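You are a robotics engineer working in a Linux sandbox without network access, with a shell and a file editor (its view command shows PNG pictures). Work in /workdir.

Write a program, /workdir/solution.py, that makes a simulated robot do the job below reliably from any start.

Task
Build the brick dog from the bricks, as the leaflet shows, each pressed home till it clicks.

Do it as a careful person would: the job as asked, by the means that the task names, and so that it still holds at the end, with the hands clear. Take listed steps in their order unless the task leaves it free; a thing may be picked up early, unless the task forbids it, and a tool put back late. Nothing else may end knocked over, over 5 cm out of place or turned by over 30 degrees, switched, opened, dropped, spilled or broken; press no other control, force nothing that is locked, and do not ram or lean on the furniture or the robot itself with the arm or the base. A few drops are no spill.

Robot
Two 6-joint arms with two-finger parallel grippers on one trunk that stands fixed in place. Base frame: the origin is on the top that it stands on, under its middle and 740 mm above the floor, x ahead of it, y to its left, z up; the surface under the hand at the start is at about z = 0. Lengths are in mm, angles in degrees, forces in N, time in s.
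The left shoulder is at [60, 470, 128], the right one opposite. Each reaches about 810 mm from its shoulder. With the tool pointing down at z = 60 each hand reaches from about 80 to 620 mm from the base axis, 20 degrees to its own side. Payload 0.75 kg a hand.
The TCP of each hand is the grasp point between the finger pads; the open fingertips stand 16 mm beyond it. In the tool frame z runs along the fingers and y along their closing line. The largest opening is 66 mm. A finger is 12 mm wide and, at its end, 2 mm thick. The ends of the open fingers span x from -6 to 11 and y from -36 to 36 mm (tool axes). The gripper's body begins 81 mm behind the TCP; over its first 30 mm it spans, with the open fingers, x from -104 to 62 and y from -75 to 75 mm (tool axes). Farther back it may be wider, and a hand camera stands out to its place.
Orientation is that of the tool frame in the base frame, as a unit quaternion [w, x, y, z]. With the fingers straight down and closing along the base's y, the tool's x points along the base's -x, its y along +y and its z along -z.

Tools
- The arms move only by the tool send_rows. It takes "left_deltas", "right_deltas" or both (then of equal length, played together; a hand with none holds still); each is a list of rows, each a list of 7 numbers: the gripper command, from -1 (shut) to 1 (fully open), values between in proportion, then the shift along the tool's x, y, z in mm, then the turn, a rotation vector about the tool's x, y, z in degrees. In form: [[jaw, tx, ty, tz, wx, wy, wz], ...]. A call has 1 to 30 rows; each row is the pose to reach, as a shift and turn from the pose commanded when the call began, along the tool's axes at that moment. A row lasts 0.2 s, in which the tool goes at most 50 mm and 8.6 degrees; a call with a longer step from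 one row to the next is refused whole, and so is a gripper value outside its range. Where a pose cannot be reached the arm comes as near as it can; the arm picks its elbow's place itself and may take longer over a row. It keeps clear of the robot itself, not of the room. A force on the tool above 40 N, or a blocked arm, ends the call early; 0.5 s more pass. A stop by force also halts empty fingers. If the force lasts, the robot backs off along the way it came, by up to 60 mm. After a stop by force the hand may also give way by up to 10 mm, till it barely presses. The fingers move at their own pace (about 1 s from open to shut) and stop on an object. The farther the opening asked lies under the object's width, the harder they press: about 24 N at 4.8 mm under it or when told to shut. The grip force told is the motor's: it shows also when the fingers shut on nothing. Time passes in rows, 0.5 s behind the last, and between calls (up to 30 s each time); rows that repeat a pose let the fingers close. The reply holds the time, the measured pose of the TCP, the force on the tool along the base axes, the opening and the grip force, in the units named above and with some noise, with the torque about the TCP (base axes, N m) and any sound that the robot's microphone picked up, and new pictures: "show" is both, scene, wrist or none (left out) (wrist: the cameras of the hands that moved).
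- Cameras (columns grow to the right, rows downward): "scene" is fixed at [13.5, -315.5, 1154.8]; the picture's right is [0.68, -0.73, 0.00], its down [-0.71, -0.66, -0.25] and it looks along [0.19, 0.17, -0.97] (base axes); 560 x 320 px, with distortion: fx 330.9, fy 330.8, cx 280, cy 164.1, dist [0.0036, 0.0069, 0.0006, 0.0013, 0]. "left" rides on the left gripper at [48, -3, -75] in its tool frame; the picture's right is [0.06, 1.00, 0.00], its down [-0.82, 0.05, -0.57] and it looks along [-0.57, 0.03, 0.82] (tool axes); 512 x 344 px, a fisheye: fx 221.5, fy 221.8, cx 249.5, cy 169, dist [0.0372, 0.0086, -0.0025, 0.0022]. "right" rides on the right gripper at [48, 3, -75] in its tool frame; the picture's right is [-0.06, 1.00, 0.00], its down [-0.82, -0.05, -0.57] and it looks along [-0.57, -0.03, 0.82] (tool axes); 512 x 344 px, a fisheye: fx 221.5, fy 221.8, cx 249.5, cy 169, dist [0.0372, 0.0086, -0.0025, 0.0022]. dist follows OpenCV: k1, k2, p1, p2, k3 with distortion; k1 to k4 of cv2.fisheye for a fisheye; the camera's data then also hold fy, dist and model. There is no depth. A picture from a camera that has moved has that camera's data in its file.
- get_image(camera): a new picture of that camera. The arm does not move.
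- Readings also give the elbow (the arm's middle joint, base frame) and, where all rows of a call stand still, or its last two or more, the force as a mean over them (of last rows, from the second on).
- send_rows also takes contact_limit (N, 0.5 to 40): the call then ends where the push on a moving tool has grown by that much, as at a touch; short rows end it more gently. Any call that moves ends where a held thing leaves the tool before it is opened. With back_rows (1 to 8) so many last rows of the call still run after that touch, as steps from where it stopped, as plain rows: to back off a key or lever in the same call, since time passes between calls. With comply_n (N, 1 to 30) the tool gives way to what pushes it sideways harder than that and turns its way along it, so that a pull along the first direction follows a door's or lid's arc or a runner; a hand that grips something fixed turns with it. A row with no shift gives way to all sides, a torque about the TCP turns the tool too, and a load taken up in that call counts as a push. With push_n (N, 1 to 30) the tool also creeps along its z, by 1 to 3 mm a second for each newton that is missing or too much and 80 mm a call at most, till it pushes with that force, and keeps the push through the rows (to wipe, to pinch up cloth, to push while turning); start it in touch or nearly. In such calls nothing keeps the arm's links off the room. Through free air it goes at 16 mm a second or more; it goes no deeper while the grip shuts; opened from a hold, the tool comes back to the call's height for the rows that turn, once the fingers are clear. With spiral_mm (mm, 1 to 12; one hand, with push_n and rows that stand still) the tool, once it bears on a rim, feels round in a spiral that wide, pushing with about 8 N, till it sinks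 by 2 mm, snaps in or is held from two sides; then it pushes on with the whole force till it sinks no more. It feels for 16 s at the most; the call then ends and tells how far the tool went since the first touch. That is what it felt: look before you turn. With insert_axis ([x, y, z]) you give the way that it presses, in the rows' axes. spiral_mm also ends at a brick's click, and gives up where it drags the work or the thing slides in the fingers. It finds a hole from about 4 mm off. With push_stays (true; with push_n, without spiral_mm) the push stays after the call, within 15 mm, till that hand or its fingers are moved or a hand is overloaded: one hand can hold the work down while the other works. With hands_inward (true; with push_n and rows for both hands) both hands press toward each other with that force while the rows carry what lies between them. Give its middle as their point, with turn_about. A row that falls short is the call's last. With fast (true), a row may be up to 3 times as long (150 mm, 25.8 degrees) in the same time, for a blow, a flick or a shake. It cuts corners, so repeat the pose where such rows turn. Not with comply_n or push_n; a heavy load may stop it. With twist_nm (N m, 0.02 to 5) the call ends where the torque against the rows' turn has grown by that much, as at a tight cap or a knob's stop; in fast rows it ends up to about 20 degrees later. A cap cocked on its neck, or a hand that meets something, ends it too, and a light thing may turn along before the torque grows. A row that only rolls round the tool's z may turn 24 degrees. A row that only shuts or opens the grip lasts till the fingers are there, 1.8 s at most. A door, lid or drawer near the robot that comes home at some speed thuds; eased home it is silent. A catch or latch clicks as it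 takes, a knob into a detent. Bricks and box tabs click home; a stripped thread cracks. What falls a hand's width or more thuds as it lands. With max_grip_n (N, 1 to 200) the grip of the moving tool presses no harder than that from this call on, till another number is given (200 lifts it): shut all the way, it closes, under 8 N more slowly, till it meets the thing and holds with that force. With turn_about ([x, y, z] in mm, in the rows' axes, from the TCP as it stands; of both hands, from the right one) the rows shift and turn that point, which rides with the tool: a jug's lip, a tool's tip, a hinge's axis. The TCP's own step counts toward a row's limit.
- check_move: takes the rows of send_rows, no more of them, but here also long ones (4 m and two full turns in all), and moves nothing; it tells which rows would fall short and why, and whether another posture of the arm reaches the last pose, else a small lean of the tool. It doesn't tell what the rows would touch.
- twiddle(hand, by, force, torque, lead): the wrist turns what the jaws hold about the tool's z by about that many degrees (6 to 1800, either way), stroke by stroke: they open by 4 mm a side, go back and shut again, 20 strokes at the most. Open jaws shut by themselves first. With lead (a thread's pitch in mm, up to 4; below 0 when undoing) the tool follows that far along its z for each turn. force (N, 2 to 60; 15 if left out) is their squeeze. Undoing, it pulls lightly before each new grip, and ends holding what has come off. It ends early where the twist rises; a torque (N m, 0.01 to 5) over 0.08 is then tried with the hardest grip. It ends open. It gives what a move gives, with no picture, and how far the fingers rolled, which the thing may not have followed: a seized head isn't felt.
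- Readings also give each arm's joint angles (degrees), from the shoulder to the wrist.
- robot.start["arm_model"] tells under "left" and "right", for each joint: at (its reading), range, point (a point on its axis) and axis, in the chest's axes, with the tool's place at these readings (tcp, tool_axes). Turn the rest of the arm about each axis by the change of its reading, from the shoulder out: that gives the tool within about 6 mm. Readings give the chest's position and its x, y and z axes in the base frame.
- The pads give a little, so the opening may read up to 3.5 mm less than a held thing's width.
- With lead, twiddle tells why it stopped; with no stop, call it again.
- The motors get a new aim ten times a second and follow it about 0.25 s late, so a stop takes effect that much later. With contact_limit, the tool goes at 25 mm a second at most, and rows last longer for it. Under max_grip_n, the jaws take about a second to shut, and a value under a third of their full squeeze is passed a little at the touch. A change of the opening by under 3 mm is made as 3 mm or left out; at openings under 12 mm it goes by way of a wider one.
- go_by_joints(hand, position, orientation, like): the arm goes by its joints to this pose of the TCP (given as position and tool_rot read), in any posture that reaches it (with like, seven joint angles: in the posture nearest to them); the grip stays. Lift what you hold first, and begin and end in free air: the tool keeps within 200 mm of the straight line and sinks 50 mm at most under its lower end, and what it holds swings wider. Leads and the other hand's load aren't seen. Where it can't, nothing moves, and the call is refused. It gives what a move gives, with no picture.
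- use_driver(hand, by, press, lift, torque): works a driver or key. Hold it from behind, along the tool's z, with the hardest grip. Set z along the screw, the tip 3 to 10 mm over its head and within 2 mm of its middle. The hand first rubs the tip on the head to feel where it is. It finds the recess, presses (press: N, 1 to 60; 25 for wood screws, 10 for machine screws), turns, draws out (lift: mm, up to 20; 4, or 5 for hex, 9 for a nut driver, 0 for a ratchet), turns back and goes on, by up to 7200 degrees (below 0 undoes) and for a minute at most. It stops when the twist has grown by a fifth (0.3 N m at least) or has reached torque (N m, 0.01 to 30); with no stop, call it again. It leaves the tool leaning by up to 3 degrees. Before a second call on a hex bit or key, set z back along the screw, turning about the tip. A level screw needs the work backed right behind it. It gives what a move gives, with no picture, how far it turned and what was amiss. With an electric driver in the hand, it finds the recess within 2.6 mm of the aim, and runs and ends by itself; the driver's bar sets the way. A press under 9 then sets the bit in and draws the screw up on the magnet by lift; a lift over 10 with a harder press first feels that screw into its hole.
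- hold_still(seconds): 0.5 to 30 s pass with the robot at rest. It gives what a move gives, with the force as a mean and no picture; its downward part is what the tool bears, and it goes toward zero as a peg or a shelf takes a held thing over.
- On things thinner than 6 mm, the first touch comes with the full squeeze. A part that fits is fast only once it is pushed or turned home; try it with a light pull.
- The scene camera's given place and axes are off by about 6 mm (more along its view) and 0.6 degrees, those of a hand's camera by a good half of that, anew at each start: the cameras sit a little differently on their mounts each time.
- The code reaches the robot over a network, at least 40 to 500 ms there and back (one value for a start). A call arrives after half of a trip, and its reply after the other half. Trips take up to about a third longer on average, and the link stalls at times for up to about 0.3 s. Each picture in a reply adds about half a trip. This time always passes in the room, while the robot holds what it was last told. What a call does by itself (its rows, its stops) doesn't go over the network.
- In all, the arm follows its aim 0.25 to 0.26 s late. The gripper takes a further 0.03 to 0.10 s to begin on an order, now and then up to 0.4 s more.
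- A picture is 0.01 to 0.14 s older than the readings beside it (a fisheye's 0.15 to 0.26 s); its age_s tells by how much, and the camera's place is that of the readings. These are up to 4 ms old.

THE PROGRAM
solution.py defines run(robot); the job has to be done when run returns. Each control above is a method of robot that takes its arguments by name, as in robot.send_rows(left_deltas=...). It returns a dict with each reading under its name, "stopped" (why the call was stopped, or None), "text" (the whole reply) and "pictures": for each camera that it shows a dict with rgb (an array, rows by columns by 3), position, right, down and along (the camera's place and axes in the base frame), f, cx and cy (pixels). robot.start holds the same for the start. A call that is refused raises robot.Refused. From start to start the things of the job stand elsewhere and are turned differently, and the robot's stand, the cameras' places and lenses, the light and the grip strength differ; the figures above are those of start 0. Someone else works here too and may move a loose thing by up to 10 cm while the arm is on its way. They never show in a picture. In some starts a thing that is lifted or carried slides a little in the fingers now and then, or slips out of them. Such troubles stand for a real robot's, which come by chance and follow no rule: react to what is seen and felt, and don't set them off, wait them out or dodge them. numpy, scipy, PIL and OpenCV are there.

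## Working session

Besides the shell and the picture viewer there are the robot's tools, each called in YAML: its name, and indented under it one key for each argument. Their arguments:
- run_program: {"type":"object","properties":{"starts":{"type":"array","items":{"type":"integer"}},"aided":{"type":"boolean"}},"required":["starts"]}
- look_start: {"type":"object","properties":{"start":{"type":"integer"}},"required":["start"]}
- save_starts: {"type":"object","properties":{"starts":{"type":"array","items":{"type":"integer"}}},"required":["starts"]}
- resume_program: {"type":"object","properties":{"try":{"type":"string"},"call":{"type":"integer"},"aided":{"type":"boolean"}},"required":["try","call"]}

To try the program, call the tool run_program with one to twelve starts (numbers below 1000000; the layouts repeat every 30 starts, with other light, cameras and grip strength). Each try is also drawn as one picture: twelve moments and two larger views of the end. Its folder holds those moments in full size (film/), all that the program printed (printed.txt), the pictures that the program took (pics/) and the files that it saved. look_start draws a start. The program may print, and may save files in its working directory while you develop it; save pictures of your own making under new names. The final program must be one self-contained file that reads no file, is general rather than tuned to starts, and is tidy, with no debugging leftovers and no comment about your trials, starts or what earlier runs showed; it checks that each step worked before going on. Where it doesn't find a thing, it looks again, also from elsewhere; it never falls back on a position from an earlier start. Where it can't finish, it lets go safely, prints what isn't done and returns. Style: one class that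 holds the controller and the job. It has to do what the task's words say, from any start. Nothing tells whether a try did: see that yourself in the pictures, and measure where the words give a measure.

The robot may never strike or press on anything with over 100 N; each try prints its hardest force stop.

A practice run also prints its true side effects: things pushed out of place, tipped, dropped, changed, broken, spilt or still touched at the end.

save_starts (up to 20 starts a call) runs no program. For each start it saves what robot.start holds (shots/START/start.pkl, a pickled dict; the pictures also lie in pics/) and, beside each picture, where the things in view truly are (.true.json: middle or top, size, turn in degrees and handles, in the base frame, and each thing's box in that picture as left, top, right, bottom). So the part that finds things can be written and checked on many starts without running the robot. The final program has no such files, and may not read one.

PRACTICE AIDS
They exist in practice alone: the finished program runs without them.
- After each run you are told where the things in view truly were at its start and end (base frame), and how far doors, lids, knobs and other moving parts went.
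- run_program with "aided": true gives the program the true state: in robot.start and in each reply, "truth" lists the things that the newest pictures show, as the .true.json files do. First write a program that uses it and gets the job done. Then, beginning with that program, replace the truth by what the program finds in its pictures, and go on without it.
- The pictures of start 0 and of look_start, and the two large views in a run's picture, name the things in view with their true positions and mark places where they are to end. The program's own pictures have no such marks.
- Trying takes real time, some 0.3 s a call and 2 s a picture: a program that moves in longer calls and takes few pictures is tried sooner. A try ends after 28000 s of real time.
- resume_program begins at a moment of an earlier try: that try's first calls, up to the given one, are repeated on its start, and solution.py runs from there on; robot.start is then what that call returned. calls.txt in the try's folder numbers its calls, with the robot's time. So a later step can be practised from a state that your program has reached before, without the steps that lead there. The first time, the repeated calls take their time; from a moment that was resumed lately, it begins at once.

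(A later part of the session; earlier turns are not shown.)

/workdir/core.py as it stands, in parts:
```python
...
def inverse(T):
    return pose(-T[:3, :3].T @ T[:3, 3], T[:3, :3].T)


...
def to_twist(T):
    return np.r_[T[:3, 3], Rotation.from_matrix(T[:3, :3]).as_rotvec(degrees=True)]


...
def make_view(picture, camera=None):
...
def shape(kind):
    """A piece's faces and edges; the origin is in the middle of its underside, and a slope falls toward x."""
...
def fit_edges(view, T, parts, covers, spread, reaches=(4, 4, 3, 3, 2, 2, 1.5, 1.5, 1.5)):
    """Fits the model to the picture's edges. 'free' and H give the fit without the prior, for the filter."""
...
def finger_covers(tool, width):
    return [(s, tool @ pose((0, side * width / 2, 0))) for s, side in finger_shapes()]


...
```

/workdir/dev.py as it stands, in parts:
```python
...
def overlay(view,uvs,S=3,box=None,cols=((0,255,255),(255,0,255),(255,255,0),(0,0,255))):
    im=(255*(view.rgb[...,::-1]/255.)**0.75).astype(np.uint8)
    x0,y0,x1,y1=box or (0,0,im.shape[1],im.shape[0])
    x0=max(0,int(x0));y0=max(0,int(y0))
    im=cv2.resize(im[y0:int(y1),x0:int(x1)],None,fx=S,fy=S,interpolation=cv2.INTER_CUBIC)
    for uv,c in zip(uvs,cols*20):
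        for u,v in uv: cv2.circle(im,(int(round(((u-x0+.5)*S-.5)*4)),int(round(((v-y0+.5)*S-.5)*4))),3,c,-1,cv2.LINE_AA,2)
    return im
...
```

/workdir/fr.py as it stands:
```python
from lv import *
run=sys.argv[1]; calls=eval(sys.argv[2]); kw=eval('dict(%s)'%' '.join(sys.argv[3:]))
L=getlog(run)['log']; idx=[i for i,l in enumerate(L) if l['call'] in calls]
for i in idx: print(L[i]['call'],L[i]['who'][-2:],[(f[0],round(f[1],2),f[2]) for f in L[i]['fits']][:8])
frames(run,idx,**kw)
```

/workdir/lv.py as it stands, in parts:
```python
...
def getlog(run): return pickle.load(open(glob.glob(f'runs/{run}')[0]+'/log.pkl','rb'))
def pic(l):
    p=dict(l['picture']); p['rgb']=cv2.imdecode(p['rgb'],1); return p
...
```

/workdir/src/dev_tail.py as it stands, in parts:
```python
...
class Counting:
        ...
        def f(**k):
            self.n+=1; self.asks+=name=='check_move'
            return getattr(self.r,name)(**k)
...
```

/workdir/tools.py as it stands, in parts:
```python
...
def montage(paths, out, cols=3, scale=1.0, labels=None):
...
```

```bash
cd /workdir && export OMP_NUM_THREADS=1 OPENBLAS_NUM_THREADS=1; cat lv.py | head -60; python fr.py 026_start5 "(156,160,161,167)" "S=2"
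```

```text
from dev import *
import sys,glob
exec(open('src/v0.py').read())
def getlog(run): return pickle.load(open(glob.glob(f'runs/{run}')[0]+'/log.pkl','rb'))
def pic(l):
    p=dict(l['picture']); p['rgb']=cv2.imdecode(p['rgb'],1); return p
def frames(run,idx=None,out='tmp/a.png',box=None,S=1,cols=3,dots=True):
    L=getlog(run)['log']; ims=[];lab=[]
    for i in (idx if idx is not None else range(len(L))):
        l=L[i]; v=Record(rgb=pic(l)['rgb'])
        ims.append(overlay(v,[f[-1][::1 if S>1 else 3] for f in l['fits']] if dots else [],S,box)); lab.append('%d c%d %s'%(i%len(L),l['call'],l['who'][-1][:6]))
    montage(ims,out,cols,labels=lab)
if __name__=='__main__': frames(sys.argv[1],**eval('dict(%s)'%' '.join(sys.argv[2:])))
156 ['take_stock', 'take_stock'] [('held', 0.57, 189), ('base', 0.71, 1376)]
160 ['take_stock', 'take_stock'] [('held', 0.59, 189), ('base', 0.71, 1346)]
161 ['take_stock', 'take_stock'] [('held', 0.56, 189), ('base', 0.26, 1440), ('base', 0.32, 1504), ('base', 0.23, 1613)]
167 ['standing', 'standing'] [('base', 0.57, 2188)]
```

View /workdir/tmp/a.png

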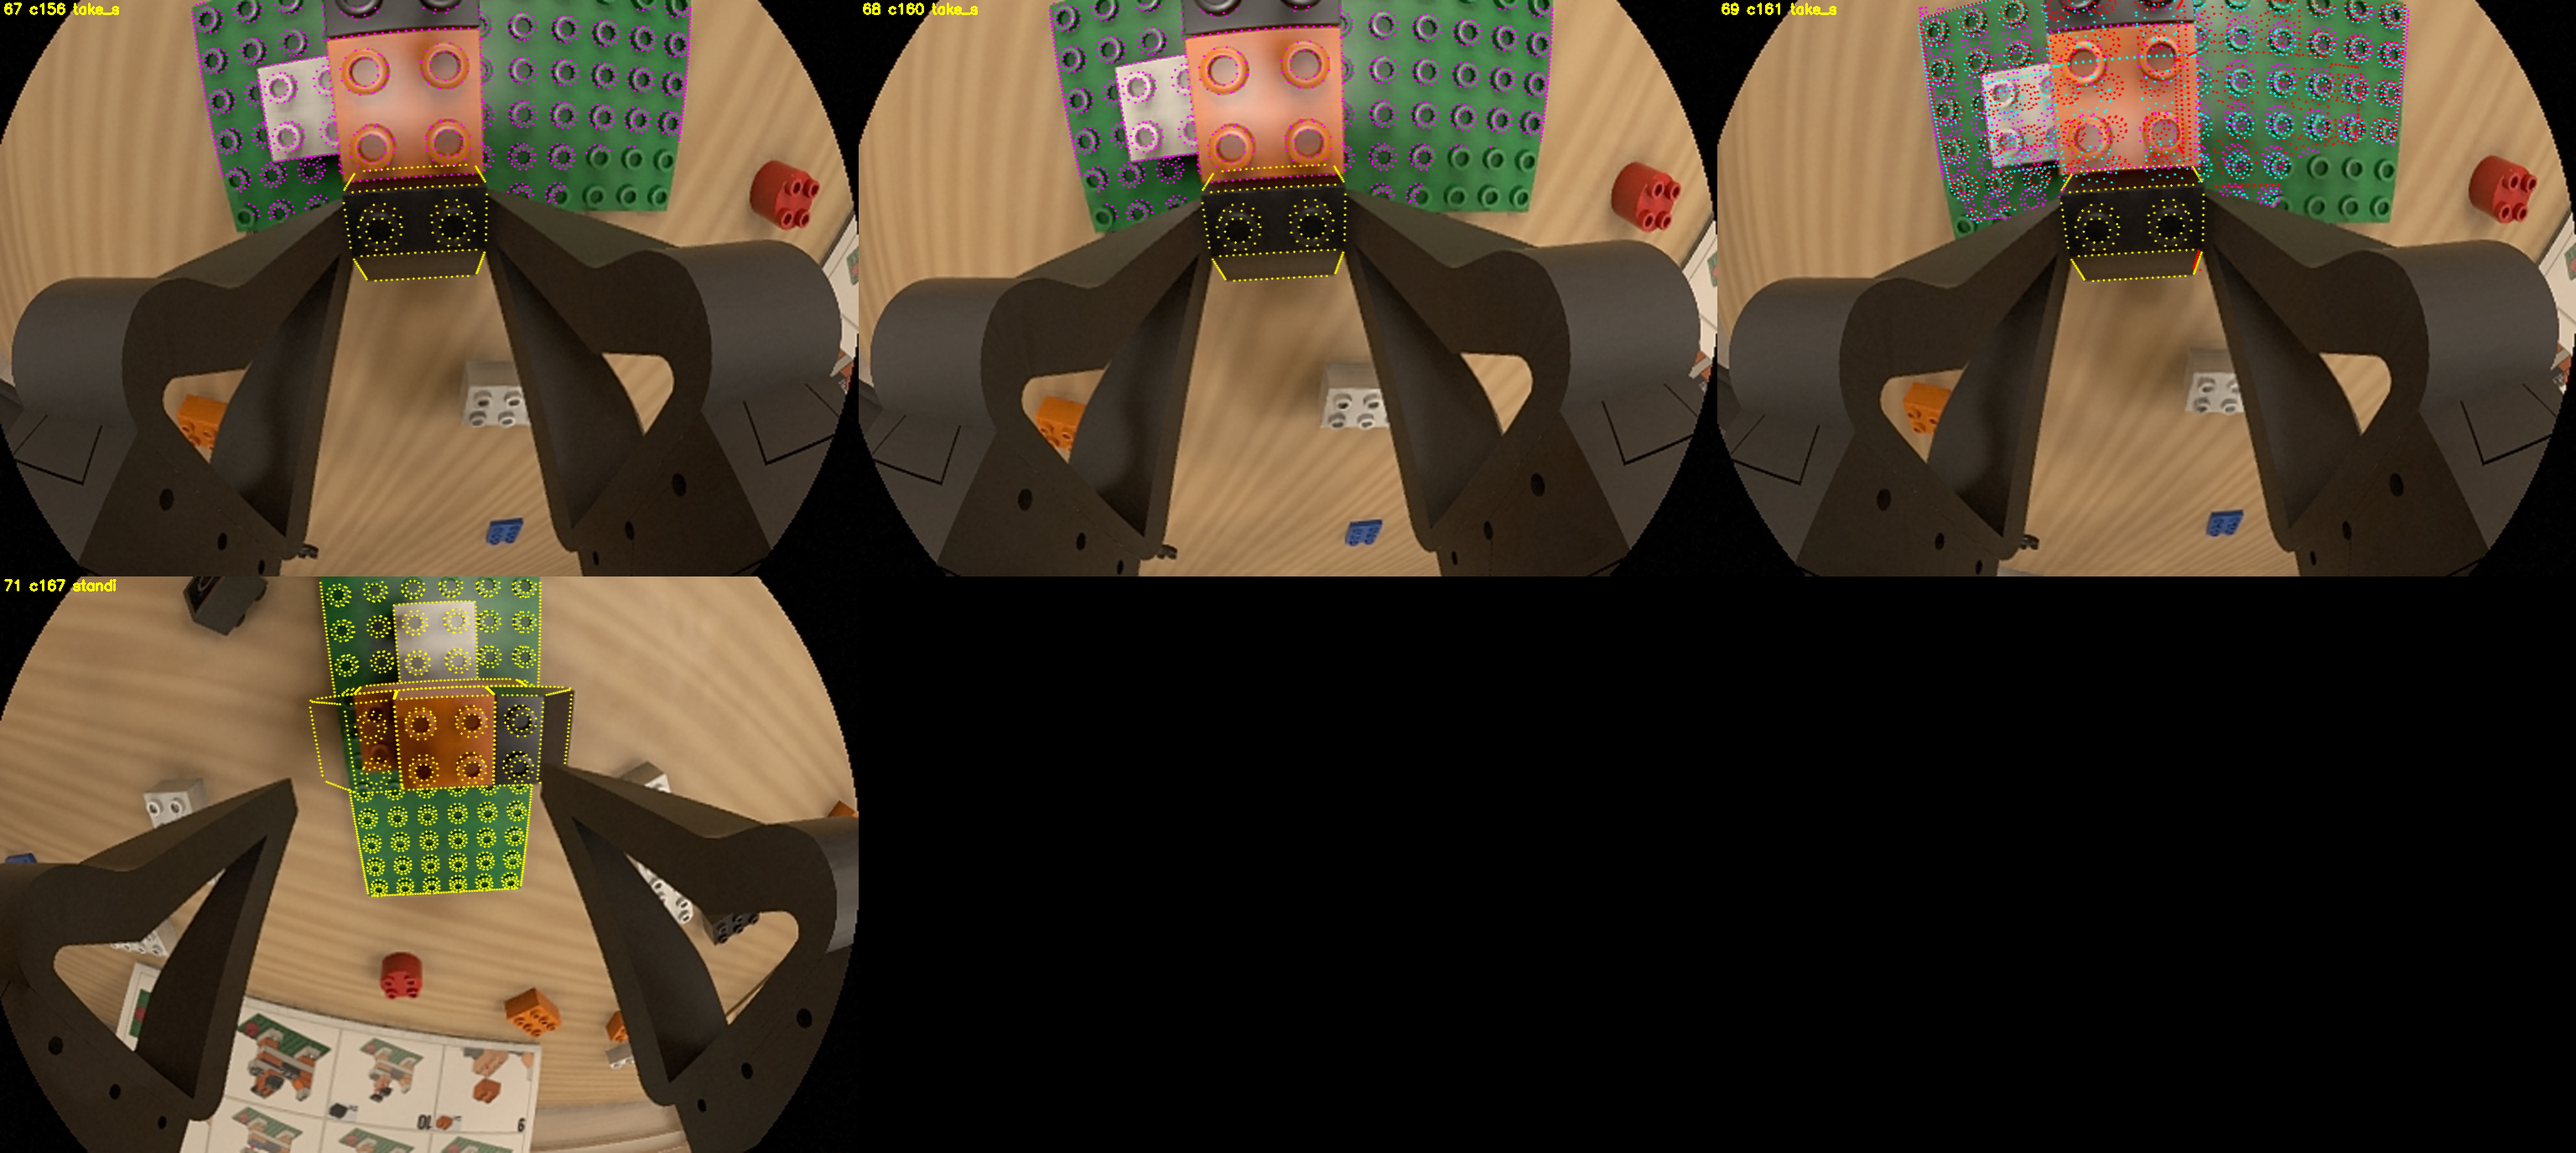

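```bash
cd /workdir && export OMP_NUM_THREADS=1 OPENBLAS_NUM_THREADS=1; cat > tmp/z1.py <<'E'
from lv import *
L=getlog('026_start5')['log']; ims=[]
for c in (141,160):
    l=[l for l in L if l['call']==c][0]
    rgb=pic(l)['rgb']; g=(255*(rgb/255.)**0.5).astype(np.uint8)
    v=Record(rgb=g)
    ims.append(overlay(v,[],7,(190,70,310,180))); ims.append(overlay(v,[f[-1] for f in l['fits']],7,(190,70,310,180)))
montage(ims,'tmp/a.png',2)
E
cp tmp/z1.py z1.py; python z1.py; cat src/v0.py
```

```text
"""Builds the brick dog of the leaflet on its base plate, with the hand cameras as the only guide. Units: mm, degrees, N."""
import re
from functools import lru_cache
from itertools import product
from types import SimpleNamespace as Record

import cv2
import numpy as np
from scipy.ndimage import gaussian_filter
from scipy.spatial import ConvexHull
from scipy.spatial.transform import Rotation

PITCH, BRICK, PLATE, GAP = 16.0, 19.2, 6.4, 0.1
STUD_HEIGHT, STUD_RADIUS, STUD_BORE, SLOPE_LIP, WALL = 4.3, 4.7, 2.9, 4.0, 2.6
KINDS = {  # colour, studs along and across, height, form
    'base': ('green', 12, 6, PLATE, 'box'),
    'red round': ('red', 2, 2, BRICK, 'round'),
    'white 2x4': ('white', 4, 2, BRICK, 'box'),
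    'white 2x8': ('white', 8, 2, BRICK, 'box'),
    'white 1x2': ('white', 1, 2, BRICK, 'box'),
    'orange 2x2': ('orange', 2, 2, BRICK, 'box'),
    'orange 2x3': ('orange', 3, 2, BRICK, 'box'),
    'orange 2x4': ('orange', 4, 2, BRICK, 'box'),
    'orange slope': ('orange', 2, 2, BRICK, 'slope'),
    'black 2x3': ('black', 3, 2, BRICK, 'box'),
    'black round': ('black', 2, 2, PLATE, 'round'),
    'black slope': ('black', 2, 2, BRICK, 'slope'),
    'blue plate': ('blue', 3, 2, PLATE, 'box'),
}

COLOURS = {  # linear RGB, as a multiple of the table's wood
    'wood': (1.0, 1.0, 1.0), 'green': (0.04, 0.58, 0.22), 'white': (1.3, 1.9, 3.3), 'orange': (1.3, 0.42, 0.035),
    'red': (0.66, 0.045, 0.035), 'blue': (0.02, 0.15, 1.38), 'black': (0.04, 0.052, 0.085),
}
GLARE = (0.53, 1.0, 2.3)
CHANNEL = {name: i for i, name in enumerate(COLOURS)}
TABLE_LOW, TABLE_STEP, TABLE_SIZE = np.array([-3.6, -3.6, -5.0]), np.array([0.05, 0.05, 0.25]), np.array([144, 144, 28])

def pose(position=(0, 0, 0), rotation=None):
    T = np.eye(4)
    T[:3, 3] = position
    if rotation is not None:
        T[:3, :3] = rotation
    return T

def turn(x=0.0, y=0.0, z=0.0):
    return Rotation.from_rotvec([x, y, z], degrees=True).as_matrix()

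def flat(x, y, z, yaw):
    return pose((x, y, z), turn(z=yaw))

def inverse(T):
    return pose(-T[:3, :3].T @ T[:3, 3], T[:3, :3].T)

def apply(T, points):
    return points @ T[:3, :3].T + T[:3, 3]

def from_twist(v):
    return pose(v[:3], turn(*v[3:]))

def to_twist(T):
    return np.r_[T[:3, 3], Rotation.from_matrix(T[:3, :3]).as_rotvec(degrees=True)]

def unit(v):
    return v / np.maximum(np.linalg.norm(v, axis=-1, keepdims=True), 1e-9)

def project(view, p):
    x, y, z = p[..., 0], p[..., 1], p[..., 2]
    k = view.dist
    if view.fisheye:
        r = np.hypot(x, y) + 1e-9
        a = np.arctan2(r, z)
        a2 = a * a
        s = a * (1 + a2 * (k[0] + a2 * (k[1] + a2 * (k[2] + a2 * k[3])))) / r
        u, v = x * s, y * s
    else:
        z = np.maximum(z, 1.0)
        x, y = x / z, y / z
        r2 = np.minimum(x * x + y * y, 4.0)
        s = 1 + r2 * (k[0] + r2 * (k[1] + r2 * k[4]))
        u = x * s + 2 * k[2] * x * y + k[3] * (r2 + 2 * x * x)
        v = y * s + k[2] * (r2 + 2 * y * y) + 2 * k[3] * x * y
    return np.stack([view.K[0, 0] * u + view.K[0, 2], view.K[1, 1] * v + view.K[1, 2]], -1)

def rays(view, uv):
    undistort = cv2.fisheye.undistortPoints if view.fisheye else cv2.undistortPoints
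    n = undistort(np.asarray(uv, float).reshape(-1, 1, 2), view.K, view.dist).reshape(-1, 2)
    return unit(np.c_[n, np.ones(len(n))])

def colour_cell(relative):
    logs = np.log(relative)
    key = np.stack([logs[..., 0] - logs[..., 1], logs[..., 2] - logs[..., 1], logs.mean(-1)], -1)
    cell = np.clip(((key - TABLE_LOW) / TABLE_STEP).astype(int), 0, TABLE_SIZE - 1)
    return np.ravel_multi_index(tuple(np.moveaxis(cell, -1, 0)), TABLE_SIZE)

@lru_cache(None)
def colour_table():
    rng, count, layers = np.random.default_rng(0), 200000, []
    for name, albedo in COLOURS.items():
        wood = name == 'wood'
        light = np.where(rng.random(count) < (0.8 if wood else 0.5), rng.normal(0, 0.3, count), rng.normal(-0.8, 0.55, count))
        shade = np.exp(light[:, None] + np.minimum(light, 0.3)[:, None] * np.array([-0.1, 0, 0.16] if name != 'black' else [-0.04, 0, 0.04]))
        gloss = np.exp(np.minimum(rng.normal(-4.5, 1.2 if wood else 2.1, count) + light, -1.7 if wood else 0.5))
        value = shade * albedo + gloss[:, None] * GLARE
        value *= np.exp(rng.normal(0, 0.05, (count, 1)) * [-0.5, 0, 1] + rng.normal(0, 0.02, (count, 3)))
        value = np.maximum(value + rng.normal(0, 0.003, (count, 3)) * [0.5, 1, 2.5], 0) + np.array([0.001, 0.002, 0.005])
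        cells = np.bincount(colour_cell(value), minlength=TABLE_SIZE.prod()).reshape(TABLE_SIZE).astype(np.float32)
        layers.append((gaussian_filter(cells, 0.7) + 0.02 * gaussian_filter(cells, (3, 3, 1.5)) + 1e-5) * (3 if wood else 1))
    table = np.stack(layers, -1).reshape(-1, len(COLOURS))
    return table / table.sum(1, keepdims=True)

def colour_maps(view):
    linear = (cv2.GaussianBlur(view.rgb.astype(np.float32), (0, 0), 0.6) / 255 + 0.02) ** 2.2
    x, y = np.meshgrid(np.arange(0, 520, 8.0), np.arange(-640, 400, 8.0))
    uv = project(view, apply(inverse(view.camera), np.c_[x.ravel(), y.ravel(), np.zeros(x.size)]))
    uv = np.vstack([uv, np.mgrid[130:390:8, 10:150:8].reshape(2, -1).T]) if view.fisheye else uv
    pixels = sample(linear, uv[sample(view.usable, uv, cv2.INTER_NEAREST) > 0])
    pixels = pixels[pixels[:, 1] > 0.03]
    chroma = np.log(pixels[:, ::2] / pixels[:, 1:2])
    centre = np.log([1.9, 0.4])
    for radius in (0.35, 0.2, 0.15):
        near = np.linalg.norm(chroma - centre, axis=1) < radius
        if near.sum() < 10:
            break
        centre = np.median(chroma[near], 0)
    level = np.median(pixels[near, 1]) if near.any() else 0.18
    wood = level * np.exp([centre[0], 0, centre[1]])
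    chances = colour_table()[colour_cell(linear / wood)]
    return [np.ascontiguousarray(chances[..., k]) for k in range(len(COLOURS))]

def make_view(picture, camera=None):
    axes = np.array([picture['right'], picture['down'], picture['along']], float).T
    view = Record(rgb=np.ascontiguousarray(picture['rgb'][..., :3]), fisheye=picture.get('model') == 'fisheye',
                  dist=np.array(picture.get('dist', np.zeros(5)), float),
                  K=np.array([[picture['f'], 0, picture['cx']], [0, picture.get('fy', picture['f']), picture['cy']], [0, 0, 1.0]]),
                  camera=pose(picture['position'], Rotation.from_matrix(axes).as_matrix()) if camera is None else camera)
    tone = cv2.GaussianBlur(np.sqrt(view.rgb.astype(np.float32) + 8) * 20, (0, 0), 0.6)
    view.gx = cv2.Scharr(tone, cv2.CV_32F, 1, 0) / 32
    view.gy = cv2.Scharr(tone, cv2.CV_32F, 0, 1) / 32
    h, w = view.rgb.shape[:2]
    view.usable = np.zeros((h, w), np.uint8)
    view.usable[2:-2, 2:-2] = 1
    if view.fisheye:
        v, u = np.mgrid[:h, :w]
        view.usable[np.hypot(u - picture['cx'], v - picture['cy']) > 255] = 0
    view.colour = colour_maps(view)
    return view

def sample(image, uv, mode=cv2.INTER_LINEAR):
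    if uv.size == 0:
        return np.zeros(uv.shape[:-1] + image.shape[2:], image.dtype)
    grid = uv.reshape(-1, uv.shape[-2], 2).astype(np.float32)
    out = cv2.remap(image, grid, None, mode, borderMode=cv2.BORDER_CONSTANT)
    return out.reshape(uv.shape[:-1] + image.shape[2:])

def ring(radius, z, count):
    a = (np.arange(count) + 0.5) * 2 * np.pi / count
    out = np.c_[np.cos(a), np.sin(a), np.zeros(count)]
    return out * radius + [0, 0, z], np.c_[-out[:, 1], out[:, 0], out[:, 2]], out

def line(a, b, spacing=1.6):
    a, b = np.array(a, float), np.array(b, float)
    length = np.linalg.norm(b - a)
    count = max(1, int((length - 2) / spacing))
    s = (length / 2 + (np.arange(count) - (count - 1) / 2) * spacing) / length
    return a + s[:, None] * (b - a), np.tile((b - a) / length, (count, 1))

def joined(curves):
    """Points and tangents of several curves as one."""
    return tuple(np.vstack(column) for column in zip(*curves))

@lru_cache(None)
def shape(kind):
    """A piece's faces and edges; the origin is in the middle of its underside, and a slope falls toward x."""
    colour, nx, ny, height, form = KINDS[kind]
    a, b = nx * PITCH / 2 - GAP, ny * PITCH / 2 - GAP
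    studs = np.array([[(i - (nx - 1) / 2) * PITCH, (j - (ny - 1) / 2) * PITCH, height]
                      for i in range(1 if form == 'slope' else nx) for j in range(ny)])
    planes = [[0, 0, 1, height], [0, 0, -1, 0]]
    if form == 'round':
        edges = [ring(a, z, 60)[:2] for z in (0, height)]
        planes += [[*n, a] for n in ring(a, 0, 24)[2]]
        corners = np.vstack([ring(a, z, 24)[0] for z in (0, height)])
        hollow = [ring(a - WALL, 0, 50)[:2]]
    else:
        side = [(-a, 0), (a, 0), (a, height), (-a, height)]
        planes += [[1, 0, 0, a], [-1, 0, 0, a], [0, 1, 0, b], [0, -1, 0, b]]
        if form == 'slope':
            side[2:3] = [(a, SLOPE_LIP), (0, height)]
            n = unit(np.array([height - SLOPE_LIP, 0, a]))
            planes.append([*n, n[2] * height])
        edges = [line((x, -b, z), (x, b, z)) for x, z in side]
        edges += [line((p[0], y, p[1]), (q[0], y, q[1])) for y in (-b, b) for p, q in zip(side, side[1:] + side[:1])]
        corners = np.array([(x, y, z) for x, z in side for y in (-b, b)])
        inner = np.array([(1, 1, 0), (-1, 1, 0), (-1, -1, 0), (1, -1, 0)]) * [a - WALL, b - WALL, 0]
        hollow = [line(p, q) for p, q in zip(inner, np.roll(inner, 1, 0))]
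    rings = [ring(STUD_RADIUS, STUD_HEIGHT, 12), ring(STUD_BORE, STUD_HEIGHT, 10), ring(STUD_RADIUS, 0, 12)]
    knobs = [(p + stud, t) for stud in studs for p, t, _ in rings]
    return Record(kind=kind, colour=colour, form=form, height=height, half=np.array([a, b]), studs=studs, corners=corners,
                  planes=np.array(planes, float), edges=joined(edges), knobs=joined(knobs), hollow=joined(hollow))

def behind_solid(planes, points, eye, margin=0.15):
    at_point = points @ planes[:, :3].T - planes[:, 3] + margin
    at_eye = planes[:, :3] @ eye - planes[:, 3] + margin
    slope = at_eye - at_point
    s = -at_point / np.where(np.abs(slope) < 1e-9, 1e-9, slope)
    enter = np.where(slope < 0, s, 0).max(1)
    leave = np.where(slope >= 0, s, 1).min(1)
    return np.maximum(enter, 0) < np.minimum(leave, 1)

def behind_studs(studs, points, eye):
    ray = eye - points
    rise = np.maximum(ray[:, 2], 1e-6)
    low = np.maximum((studs[0, 2] - points[:, 2]) / rise, 0)
    high = (studs[0, 2] + STUD_HEIGHT - 0.1 - points[:, 2]) / rise
    hidden = np.zeros(len(points), bool)
    i = np.flatnonzero(high > low)
    to_stud = studs[None, :, :2] - points[i, None, :2]
    d = ray[i, None, :2]
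    s = np.clip((to_stud * d).sum(2) / ((d * d).sum(2) + 1e-9), low[i, None], high[i, None])
    hidden[i] = (((to_stud - s[..., None] * d) ** 2).sum(2) < (STUD_RADIUS - 0.1) ** 2).any(1)
    return hidden

def visible_edges(view, T, parts, covers=(), details=True):
    """parts, covers: (shape, pose in the model's frame); T: model to camera."""
    eye = inverse(T)[:3, 3]
    curves = []
    for s, place in parts:
        e = apply(inverse(place), eye)
        own = [s.edges] + [s.knobs if e[2] > 0 else s.hollow] * details
        for sign in (-1, 1) if s.form == 'round' else ():
            angle = np.arctan2(e[1], e[0]) + sign * np.arccos(min(1, s.half[0] / (np.hypot(*e[:2]) + 1e-9)))
            x, y = s.half[0] * np.cos(angle), s.half[0] * np.sin(angle)
            own.append(line((x, y, 0), (x, y, s.height)))
        curves += [(apply(place, p), t @ place[:3, :3].T) for p, t in own]
    points, tangents = joined(curves)
    keep = np.flatnonzero(sample(view.usable, project(view, apply(T, points)), cv2.INTER_NEAREST) > 0)
    for s, place in list(parts)[::-1] + list(covers):
        back = inverse(place)
        p, e = apply(back, points[keep]), apply(back, eye)
        hidden = behind_solid(s.planes, p, e)
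        if len(s.studs):
            hidden |= behind_studs(s.studs, p, e)
        keep = keep[~hidden]
    return Record(points=points[keep], tangents=tangents[keep])

def linearise(view, T, edges):
    p = apply(T, edges.points)
    uv = project(view, p)
    J = np.stack([(project(view, p + 0.01 * T[:3, k]) - uv) / 0.01 for k in range(3)], -1)
    t = unit(np.einsum('nij,nj->ni', J, edges.tangents))
    normal = np.c_[-t[:, 1], t[:, 0]]
    row = np.einsum('ni,nij->nj', normal, J)
    return uv, normal, np.c_[row, np.cross(edges.points, row) * np.pi / 180]

def edge_strength(view, uv, normal):
    gx, gy = sample(view.gx, uv), sample(view.gy, uv)
    across = ((gx * normal[..., :1] + gy * normal[..., 1:]) ** 2).sum(-1)
    total = (gx * gx + gy * gy).sum(-1) + 1e-6
    return np.sqrt(across) * across / total

def nearest_edges(view, uv, normal, reach):
    s = np.arange(-reach - 1, reach + 1.01, 0.5)
    g = edge_strength(view, uv[:, None] + s[:, None] * normal[:, None], normal[:, None])
    mid = g[:, 1:-1]
    peak = (mid >= g[:, :-2]) & (mid > g[:, 2:])
    merit = peak * mid / (mid + 8) * np.exp(-0.5 * (s[1:-1] / (0.7 * reach)) ** 2)
    i, k = np.arange(len(uv)), merit.argmax(1)
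    a, b, c = g[i, k], g[i, k + 1], g[i, k + 2]
    offset = s[k + 1] + 0.5 * np.clip((a - c) / (2 * np.minimum(a - 2 * b + c, -1e-6)), -0.5, 0.5)
    return offset, (merit[i, k] > 0) * b * b / (b * b + 25)

def fit_edges(view, T, parts, covers, spread, reaches=(4, 4, 3, 3, 2, 2, 1.5, 1.5, 1.5)):
    """Fits the model to the picture's edges. 'free' and H give the fit without the prior, for the filter."""
    start, stiffness = T, np.diag(1 / np.array(spread, float) ** 2)
    edges = visible_edges(view, T, parts, covers)
    if len(edges.points) < 20:
        return Record(T=T, match=0.0, count=0, uv=np.zeros((0, 2)))
    for reach in reaches:
        uv, normal, A = linearise(view, T, edges)
        offset, trust = nearest_edges(view, uv, normal, reach)
        step, H = solve_step(A, offset, trust, stiffness, to_twist(inverse(start) @ T), reach)
        T = T @ from_twist(step)
    merit = trust * np.exp(-0.5 * ((offset - A @ step) / 0.5) ** 2)
    H = H - stiffness + np.eye(6) / 15 ** 2
    free = T @ from_twist(np.linalg.solve(H, stiffness @ to_twist(inverse(start) @ T)))
    return Record(T=T, free=free, H=H, match=float(merit.mean()), count=len(merit), uv=uv)

def first_colour(parts, eye, directions):
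    nearest, colour = np.full(len(directions), np.inf), np.zeros(len(directions), int)
    for s, place in parts:
        back = inverse(place)
        at_eye = s.planes[:, :3] @ apply(back, eye) - s.planes[:, 3]
        slope = directions @ back[:3, :3].T @ s.planes[:, :3].T
        reach = -at_eye / np.where(np.abs(slope) < 1e-9, 1e-9, slope)
        enter, leave = np.where(slope < 0, reach, 0).max(1), np.where(slope >= 0, reach, np.inf).min(1)
        hit = (enter < leave) & (enter < nearest)
        nearest[hit], colour[hit] = enter[hit], CHANNEL.get(s.colour, -1)
    return colour

def colour_borders(view, T, parts, covers=()):
    edges = visible_edges(view, T, parts, covers, details=False)
    eye = inverse(T)[:3, 3]
    side = unit(np.cross(edges.points - eye, edges.tangents)) * 0.8
    plus, minus = (first_colour(list(parts) + list(covers), eye, edges.points + s - eye) for s in (side, -side))
    keep = (plus != minus) & (plus >= 0) & (minus >= 0)
    return Record(points=edges.points[keep], tangents=edges.tangents[keep], plus=plus[keep], minus=minus[keep])

def nearest_borders(view, uv, normal, borders, reach):
    width = 6
    s = np.arange(-reach - width, reach + width + 1.0)
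    path = uv[:, None] + s[:, None] * normal[:, None]
    rows = np.arange(len(uv))
    chances = np.stack([sample(c, path) for c in view.colour]) * sample(view.usable, path, cv2.INTER_NEAREST)
    ahead, behind = chances[borders.plus, rows], chances[borders.minus, rows]
    total = np.cumsum(np.c_[np.zeros(len(uv)), ahead - behind], 1)
    k = np.arange(width, len(s) - width + 1)
    merit = np.minimum(total[:, k + width] - total[:, k], total[:, k - width] - total[:, k]) / width
    place = s[k] - 0.5
    best = (merit * np.exp(-0.5 * (place / (1.2 * reach)) ** 2)).argmax(1)
    return place[best], np.clip(merit[rows, best], 0, 1)

def solve_step(A, offset, trust, stiffness, drift, reach):
    step = np.zeros(6)
    for scale in (reach, reach / 2, reach / 3):
        w = trust / (1 + ((offset - A @ step) / scale) ** 2) ** 2
        H = A.T @ (A * w[:, None]) + stiffness
        step = np.linalg.solve(H, A.T @ (w * offset) - stiffness @ drift)
    return step, H

def fit_borders(view, T, parts, covers=(), spread=(10, 10, 5, 2, 2, 5), reaches=(30, 20, 12, 8, 5, 5)):
    start, stiffness = T, np.diag(1 / np.array(spread, float) ** 2)
    for index, reach in enumerate(reaches):
        if index % 2 == 0:
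            borders = colour_borders(view, T, parts, covers)
        if len(borders.points) < 8:
            return Record(T=T, match=0.0)
        uv, normal, A = linearise(view, T, borders)
        offset, trust = nearest_borders(view, uv, normal, borders, reach)
        step, _ = solve_step(A, offset, trust / reach, stiffness, to_twist(inverse(start) @ T), reach)
        T = T @ from_twist(step)
    return Record(T=T, match=float(np.mean(trust * np.exp(-0.5 * ((offset - A @ step) / 2) ** 2))))

TIP_FRONT, TIP_BACK, TIP_OUTER = (8.0, -0.07, 16.0), (-1.8, -0.07, 16.0), (8.0, 1.6, 16.0)
ROOT_BACK, ROOT_OUTER = (-27.7, 7.1, -55.0), (18.0, 24.3, -35.0)
FINGER_HULLS = (
    [(8.6, 0.1, 16.6), (-2.6, 0.1, 16.6), (8.6, 2.3, 16.6), (-2.6, 2.3, 16.6), (-29, 6.5, -55), (23, 3, -48), (21, 31, -48), (-29, 40, -55)],
    [(x, y, z) for x, z in ((17, -27), (31, -34), (40, -60), (-30, -60)) for y in (4, 90)],
)

@lru_cache(None)
def finger_shapes():
    shapes = []
    for corners in FINGER_HULLS:
        for side in (-1, 1):
            faces = np.unique(ConvexHull(np.array(corners, float) * [1, side, 1]).equations.round(5), axis=0)
            shapes.append((Record(planes=faces * [1, 1, 1, -1], studs=(), colour='finger'), side))
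    return shapes

def finger_covers(tool, width):
    return [(s, tool @ pose((0, side * width / 2, 0))) for s, side in finger_shapes()]

def fit_fingers(view, T, width):
    lines = [line(TIP_FRONT, TIP_BACK, 0.4)]
    for tip, root in ((TIP_BACK, ROOT_BACK), (TIP_OUTER, ROOT_OUTER)):
        lines.append(line(tip, np.add(tip, 0.8 * np.subtract(root, tip))))
    points, tangents = joined(lines)
    points = points + [0, width / 2, 0]
    edges = Record(points=np.vstack([points, points * [1, -1, 1]]), tangents=np.vstack([tangents, tangents * [1, -1, 1]]))
    stiffness, fits = np.diag(1 / np.array([8, 8, 8, 0.3, 0.3, 0.3]) ** 2), []
    for shift in [(x, y, z) for x in (-5, 0, 5) for y in (-3, 3) for z in (-7, 0, 7)]:
        guess = T @ pose(shift)
        for reach in (10, 10, 8, 6, 4, 3, 2, 2, 1.5):
            uv, normal, A = linearise(view, guess, edges)
            offset, trust = nearest_edges(view, uv, normal, reach)
            step, _ = solve_step(A, offset, trust, stiffness, to_twist(inverse(T) @ guess), reach)
            guess = guess @ from_twist(step)
        fits.append(Record(T=guess, match=float(np.mean(trust * np.exp(-0.5 * ((offset - A @ step) / 0.5) ** 2)))))
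    return max(fits, key=lambda f: f.match)
```

View /workdir/tmp/a.png

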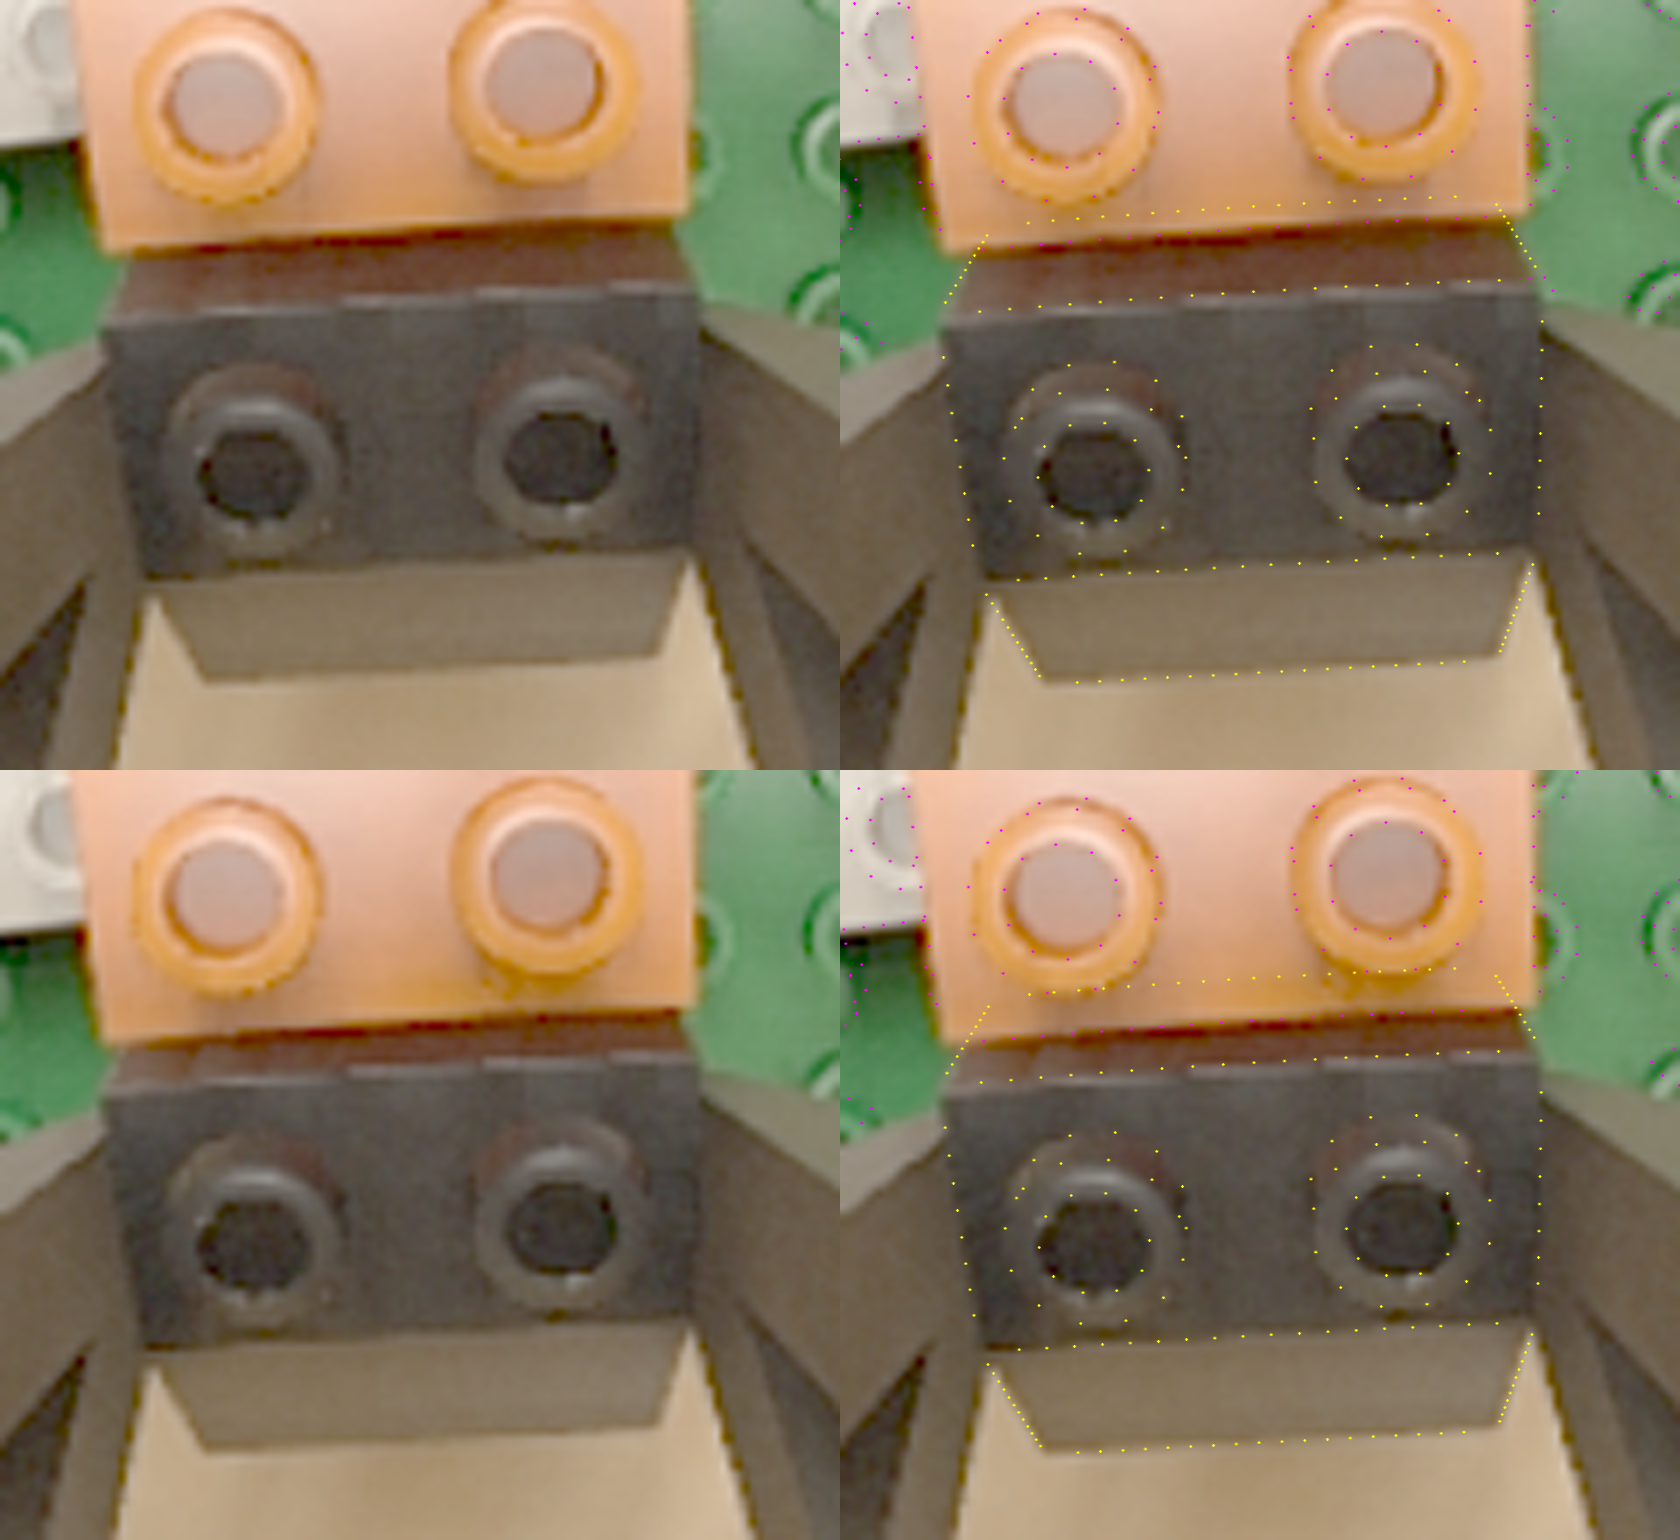

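```bash
cd /workdir && export OMP_NUM_THREADS=1 OPENBLAS_NUM_THREADS=1; cat > z2.py <<'E'
from lv import *
import core
from core import *
np.set_printoptions(suppress=True,precision=2,linewidth=160)
items=[]
for run in sorted(glob.glob('runs/02[56]_*')):
    L=getlog(run[5:])['log']
    for l in L:
        for f in l['fits']:
            if 'slope' in f[0] and f[1]>.45 and np.linalg.norm(f[3][:3,3])<150 and not l['held']:
                items.append((run,l,f))
print(len(items))
views=[(make_view(pic(l),l['camera']),l,f) for run,l,f in items]
for lip in (2.0,2.6,3.2,3.6,4.0,4.6,5.2):
    core.SLOPE_LIP=lip; core.shape.cache_clear(); out=[]
    for v,l,f in views:
        T=f[3]; cov=finger_covers(inverse(T)@inverse(l['mount']),l['width'])
        fit=fit_edges(v,T,[(core.shape(f[0]),np.eye(4))],cov,(5,5,5,5,5,5))
        P=v.camera@fit.T; 
        out.append((fit.match,P[2,0]*57.3,P[2,1]*57.3,P[2,3],f[0][0]=='b'))
    out=np.array(out)
    for b in (0,1): o=out[out[:,4]==b]; print(lip,b,len(o),np.mean(o[:,0]).round(3),np.median(o[:,1:4],0),o[:,1:4].std(0))
E
python z2.py
```

```text
32
2.0 0 11 0.601 [0.5  0.1  0.13] [1.87 0.43 0.59]
2.0 1 21 0.614 [-0.09 -0.03  0.55] [2.4  0.42 0.66]
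2.6 0 11 0.605 [0.16 0.   0.37] [1.96 0.39 0.56]
2.6 1 21 0.614 [-0.04 -0.06  0.41] [2.28 0.42 0.63]
3.2 0 11 0.604 [0.44 0.09 0.22] [1.67 0.39 0.59]
3.2 1 21 0.616 [-0.1  -0.04  0.3 ] [2.17 0.47 0.64]
3.6 0 11 0.606 [0.77 0.07 0.2 ] [1.56 0.54 0.66]
3.6 1 21 0.616 [ 0.09 -0.07  0.24] [1.93 0.47 0.46]
4.0 0 11 0.608 [ 0.48 -0.01  0.25] [1.38 0.57 0.65]
4.0 1 21 0.623 [-0.03 -0.1   0.16] [1.76 0.38 0.48]
4.6 0 11 0.625 [-0.15 -0.09 -0.19] [1.2  0.51 0.59]
4.6 1 21 0.635 [-0.02 -0.09  0.12] [1.45 0.34 0.48]
5.2 0 11 0.649 [-0.16 -0.23 -0.35] [0.87 0.46 0.59]
5.2 1 21 0.651 [ 0.02 -0.12  0.01] [1.14 0.3  0.48]
```

```bash
cd /workdir && export OMP_NUM_THREADS=1 OPENBLAS_NUM_THREADS=1; sed -i 's/for lip in (2.0,2.6,3.2,3.6,4.0,4.6,5.2)/for lip in (4.8,5.2,5.6,6.0,6.4,6.8,7.2,8.0)/' z2.py; python z2.py
```

```text
32
4.8 0 11 0.634 [-0.18 -0.15 -0.32] [1.07 0.54 0.6 ]
4.8 1 21 0.639 [-0.03 -0.09  0.07] [1.35 0.34 0.48]
5.2 0 11 0.649 [-0.16 -0.23 -0.35] [0.87 0.46 0.59]
5.2 1 21 0.651 [ 0.02 -0.12  0.01] [1.14 0.3  0.48]
5.6 0 11 0.663 [-0.15 -0.11 -0.5 ] [0.72 0.45 0.55]
5.6 1 21 0.661 [ 0.06 -0.14 -0.07] [0.95 0.31 0.49]
6.0 0 11 0.672 [-0.12 -0.07 -0.67] [0.55 0.42 0.5 ]
6.0 1 21 0.668 [ 0.08 -0.2  -0.19] [0.79 0.3  0.51]
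6.4 0 11 0.679 [-0.09  0.02 -0.64] [0.42 0.39 0.48]
6.4 1 21 0.672 [-0.14 -0.19 -0.28] [0.68 0.31 0.54]
6.8 0 11 0.682 [-0.06 -0.   -0.78] [0.3  0.36 0.48]
6.8 1 21 0.672 [-0.31 -0.25 -0.33] [0.6  0.32 0.58]
7.2 0 11 0.68 [-0.18 -0.05 -0.84] [0.2  0.3  0.54]
7.2 1 21 0.671 [-0.69 -0.21 -0.42] [0.57 0.31 0.64]
8.0 0 11 0.654 [-0.41  0.08 -0.72] [0.24 0.37 0.72]
8.0 1 21 0.654 [-0.96 -0.1  -0.59] [0.68 0.32 0.78]
```

```bash
cd /workdir && export OMP_NUM_THREADS=1 OPENBLAS_NUM_THREADS=1; cat > z2.py <<'E'
from lv import *
import core,inspect
from core import *
np.set_printoptions(suppress=True,precision=2,linewidth=160)
items=[]
for run in sorted(glob.glob('runs/02[56]_*')):
    L=getlog(run[5:])['log']
    for l in L:
        for f in l['fits']:
            if 'slope' in f[0] and f[1]>.45 and np.linalg.norm(f[3][:3,3])<150 and not l['held']:
                items.append((run,l,f[0],f[3],0))
        if l['held'] and 'slope' in l['held'] and l['who'][-1]=='pick':
            items.append((run,l,l['held'],inverse(l['mount'])@l['grip'],1))
print(len(items))
views=[(make_view(pic(l),l['camera']),l,k,T,h) for run,l,k,T,h in items]
src=inspect.getsource(core.shape).replace('(0, height)]\n            n =','(KNEE, height)]\n            n =').replace('0, a]))','0, a - KNEE]))').replace('n[2] * height]','n[2] * height + n[0] * KNEE]')
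exec(src,core.__dict__)
for knee in (-0.6,-0.3,0,0.3,0.6):
  for lip in (6.0,6.4,6.8,7.2):
    core.SLOPE_LIP=lip; core.KNEE=knee; core.shape.cache_clear(); out=[]
    for v,l,k,T,h in views:
        cov=finger_covers(inverse(T)@inverse(l['mount']),l['width'])
        fit=fit_edges(v,T,[(core.shape(k),np.eye(4))],cov,(5,5,5,5,5,5))
        P=v.camera@fit.T; 
        out.append((fit.match,P[2,0]*57.3,to_twist(inverse(T)@fit.T)[4],h))
    out=np.array(out); a=out[out[:,3]==0]; b=out[out[:,3]==1]
    print(knee,lip,'loose %.3f tilt %.2f+-%.2f'%(a[:,0].mean(),a[:,1].mean(),a[:,1].std()),'held %.3f tilt %.2f+-%.2f'%(b[:,0].mean(),b[:,2].mean(),b[:,2].std()),len(b))
E
python z2.py
```

```text
62
-0.6 6.0 loose 0.644 tilt 0.10+-1.01 held 0.597 tilt -0.16+-0.77 30
-0.6 6.4 loose 0.648 tilt -0.02+-0.94 held 0.606 tilt 0.07+-0.68 30
-0.6 6.8 loose 0.649 tilt -0.14+-0.91 held 0.606 tilt 0.31+-0.65 30
-0.6 7.2 loose 0.648 tilt -0.25+-0.92 held 0.599 tilt 0.55+-0.67 30
-0.3 6.0 loose 0.650 tilt -0.08+-0.86 held 0.615 tilt -0.45+-0.85 30
-0.3 6.4 loose 0.655 tilt -0.01+-0.93 held 0.620 tilt -0.18+-0.75 30
-0.3 6.8 loose 0.655 tilt -0.12+-0.93 held 0.614 tilt 0.10+-0.74 30
-0.3 7.2 loose 0.654 tilt -0.24+-0.96 held 0.603 tilt 0.37+-0.78 30
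0 6.0 loose 0.669 tilt -0.08+-0.75 held 0.614 tilt -0.80+-0.97 30
0 6.4 loose 0.674 tilt -0.21+-0.63 held 0.621 tilt -0.38+-0.86 30
0 6.8 loose 0.675 tilt -0.34+-0.56 held 0.621 tilt -0.02+-0.93 30
0 7.2 loose 0.674 tilt -0.46+-0.52 held 0.614 tilt 0.41+-0.87 30
0.3 6.0 loose 0.679 tilt 0.20+-0.68 held 0.606 tilt -0.84+-1.24 30
0.3 6.4 loose 0.685 tilt 0.08+-0.58 held 0.620 tilt -0.38+-1.01 30
0.3 6.8 loose 0.689 tilt -0.02+-0.51 held 0.624 tilt -0.07+-1.00 30
0.3 7.2 loose 0.689 tilt -0.15+-0.50 held 0.619 tilt 0.31+-0.90 30
0.6 6.0 loose 0.667 tilt 0.58+-0.63 held 0.590 tilt -0.71+-1.17 30
0.6 6.4 loose 0.675 tilt 0.48+-0.60 held 0.600 tilt -0.49+-1.10 30
0.6 6.8 loose 0.679 tilt 0.38+-0.60 held 0.600 tilt -0.17+-1.08 30
0.6 7.2 loose 0.677 tilt 0.26+-0.65 held 0.599 tilt 0.05+-1.03 30
```

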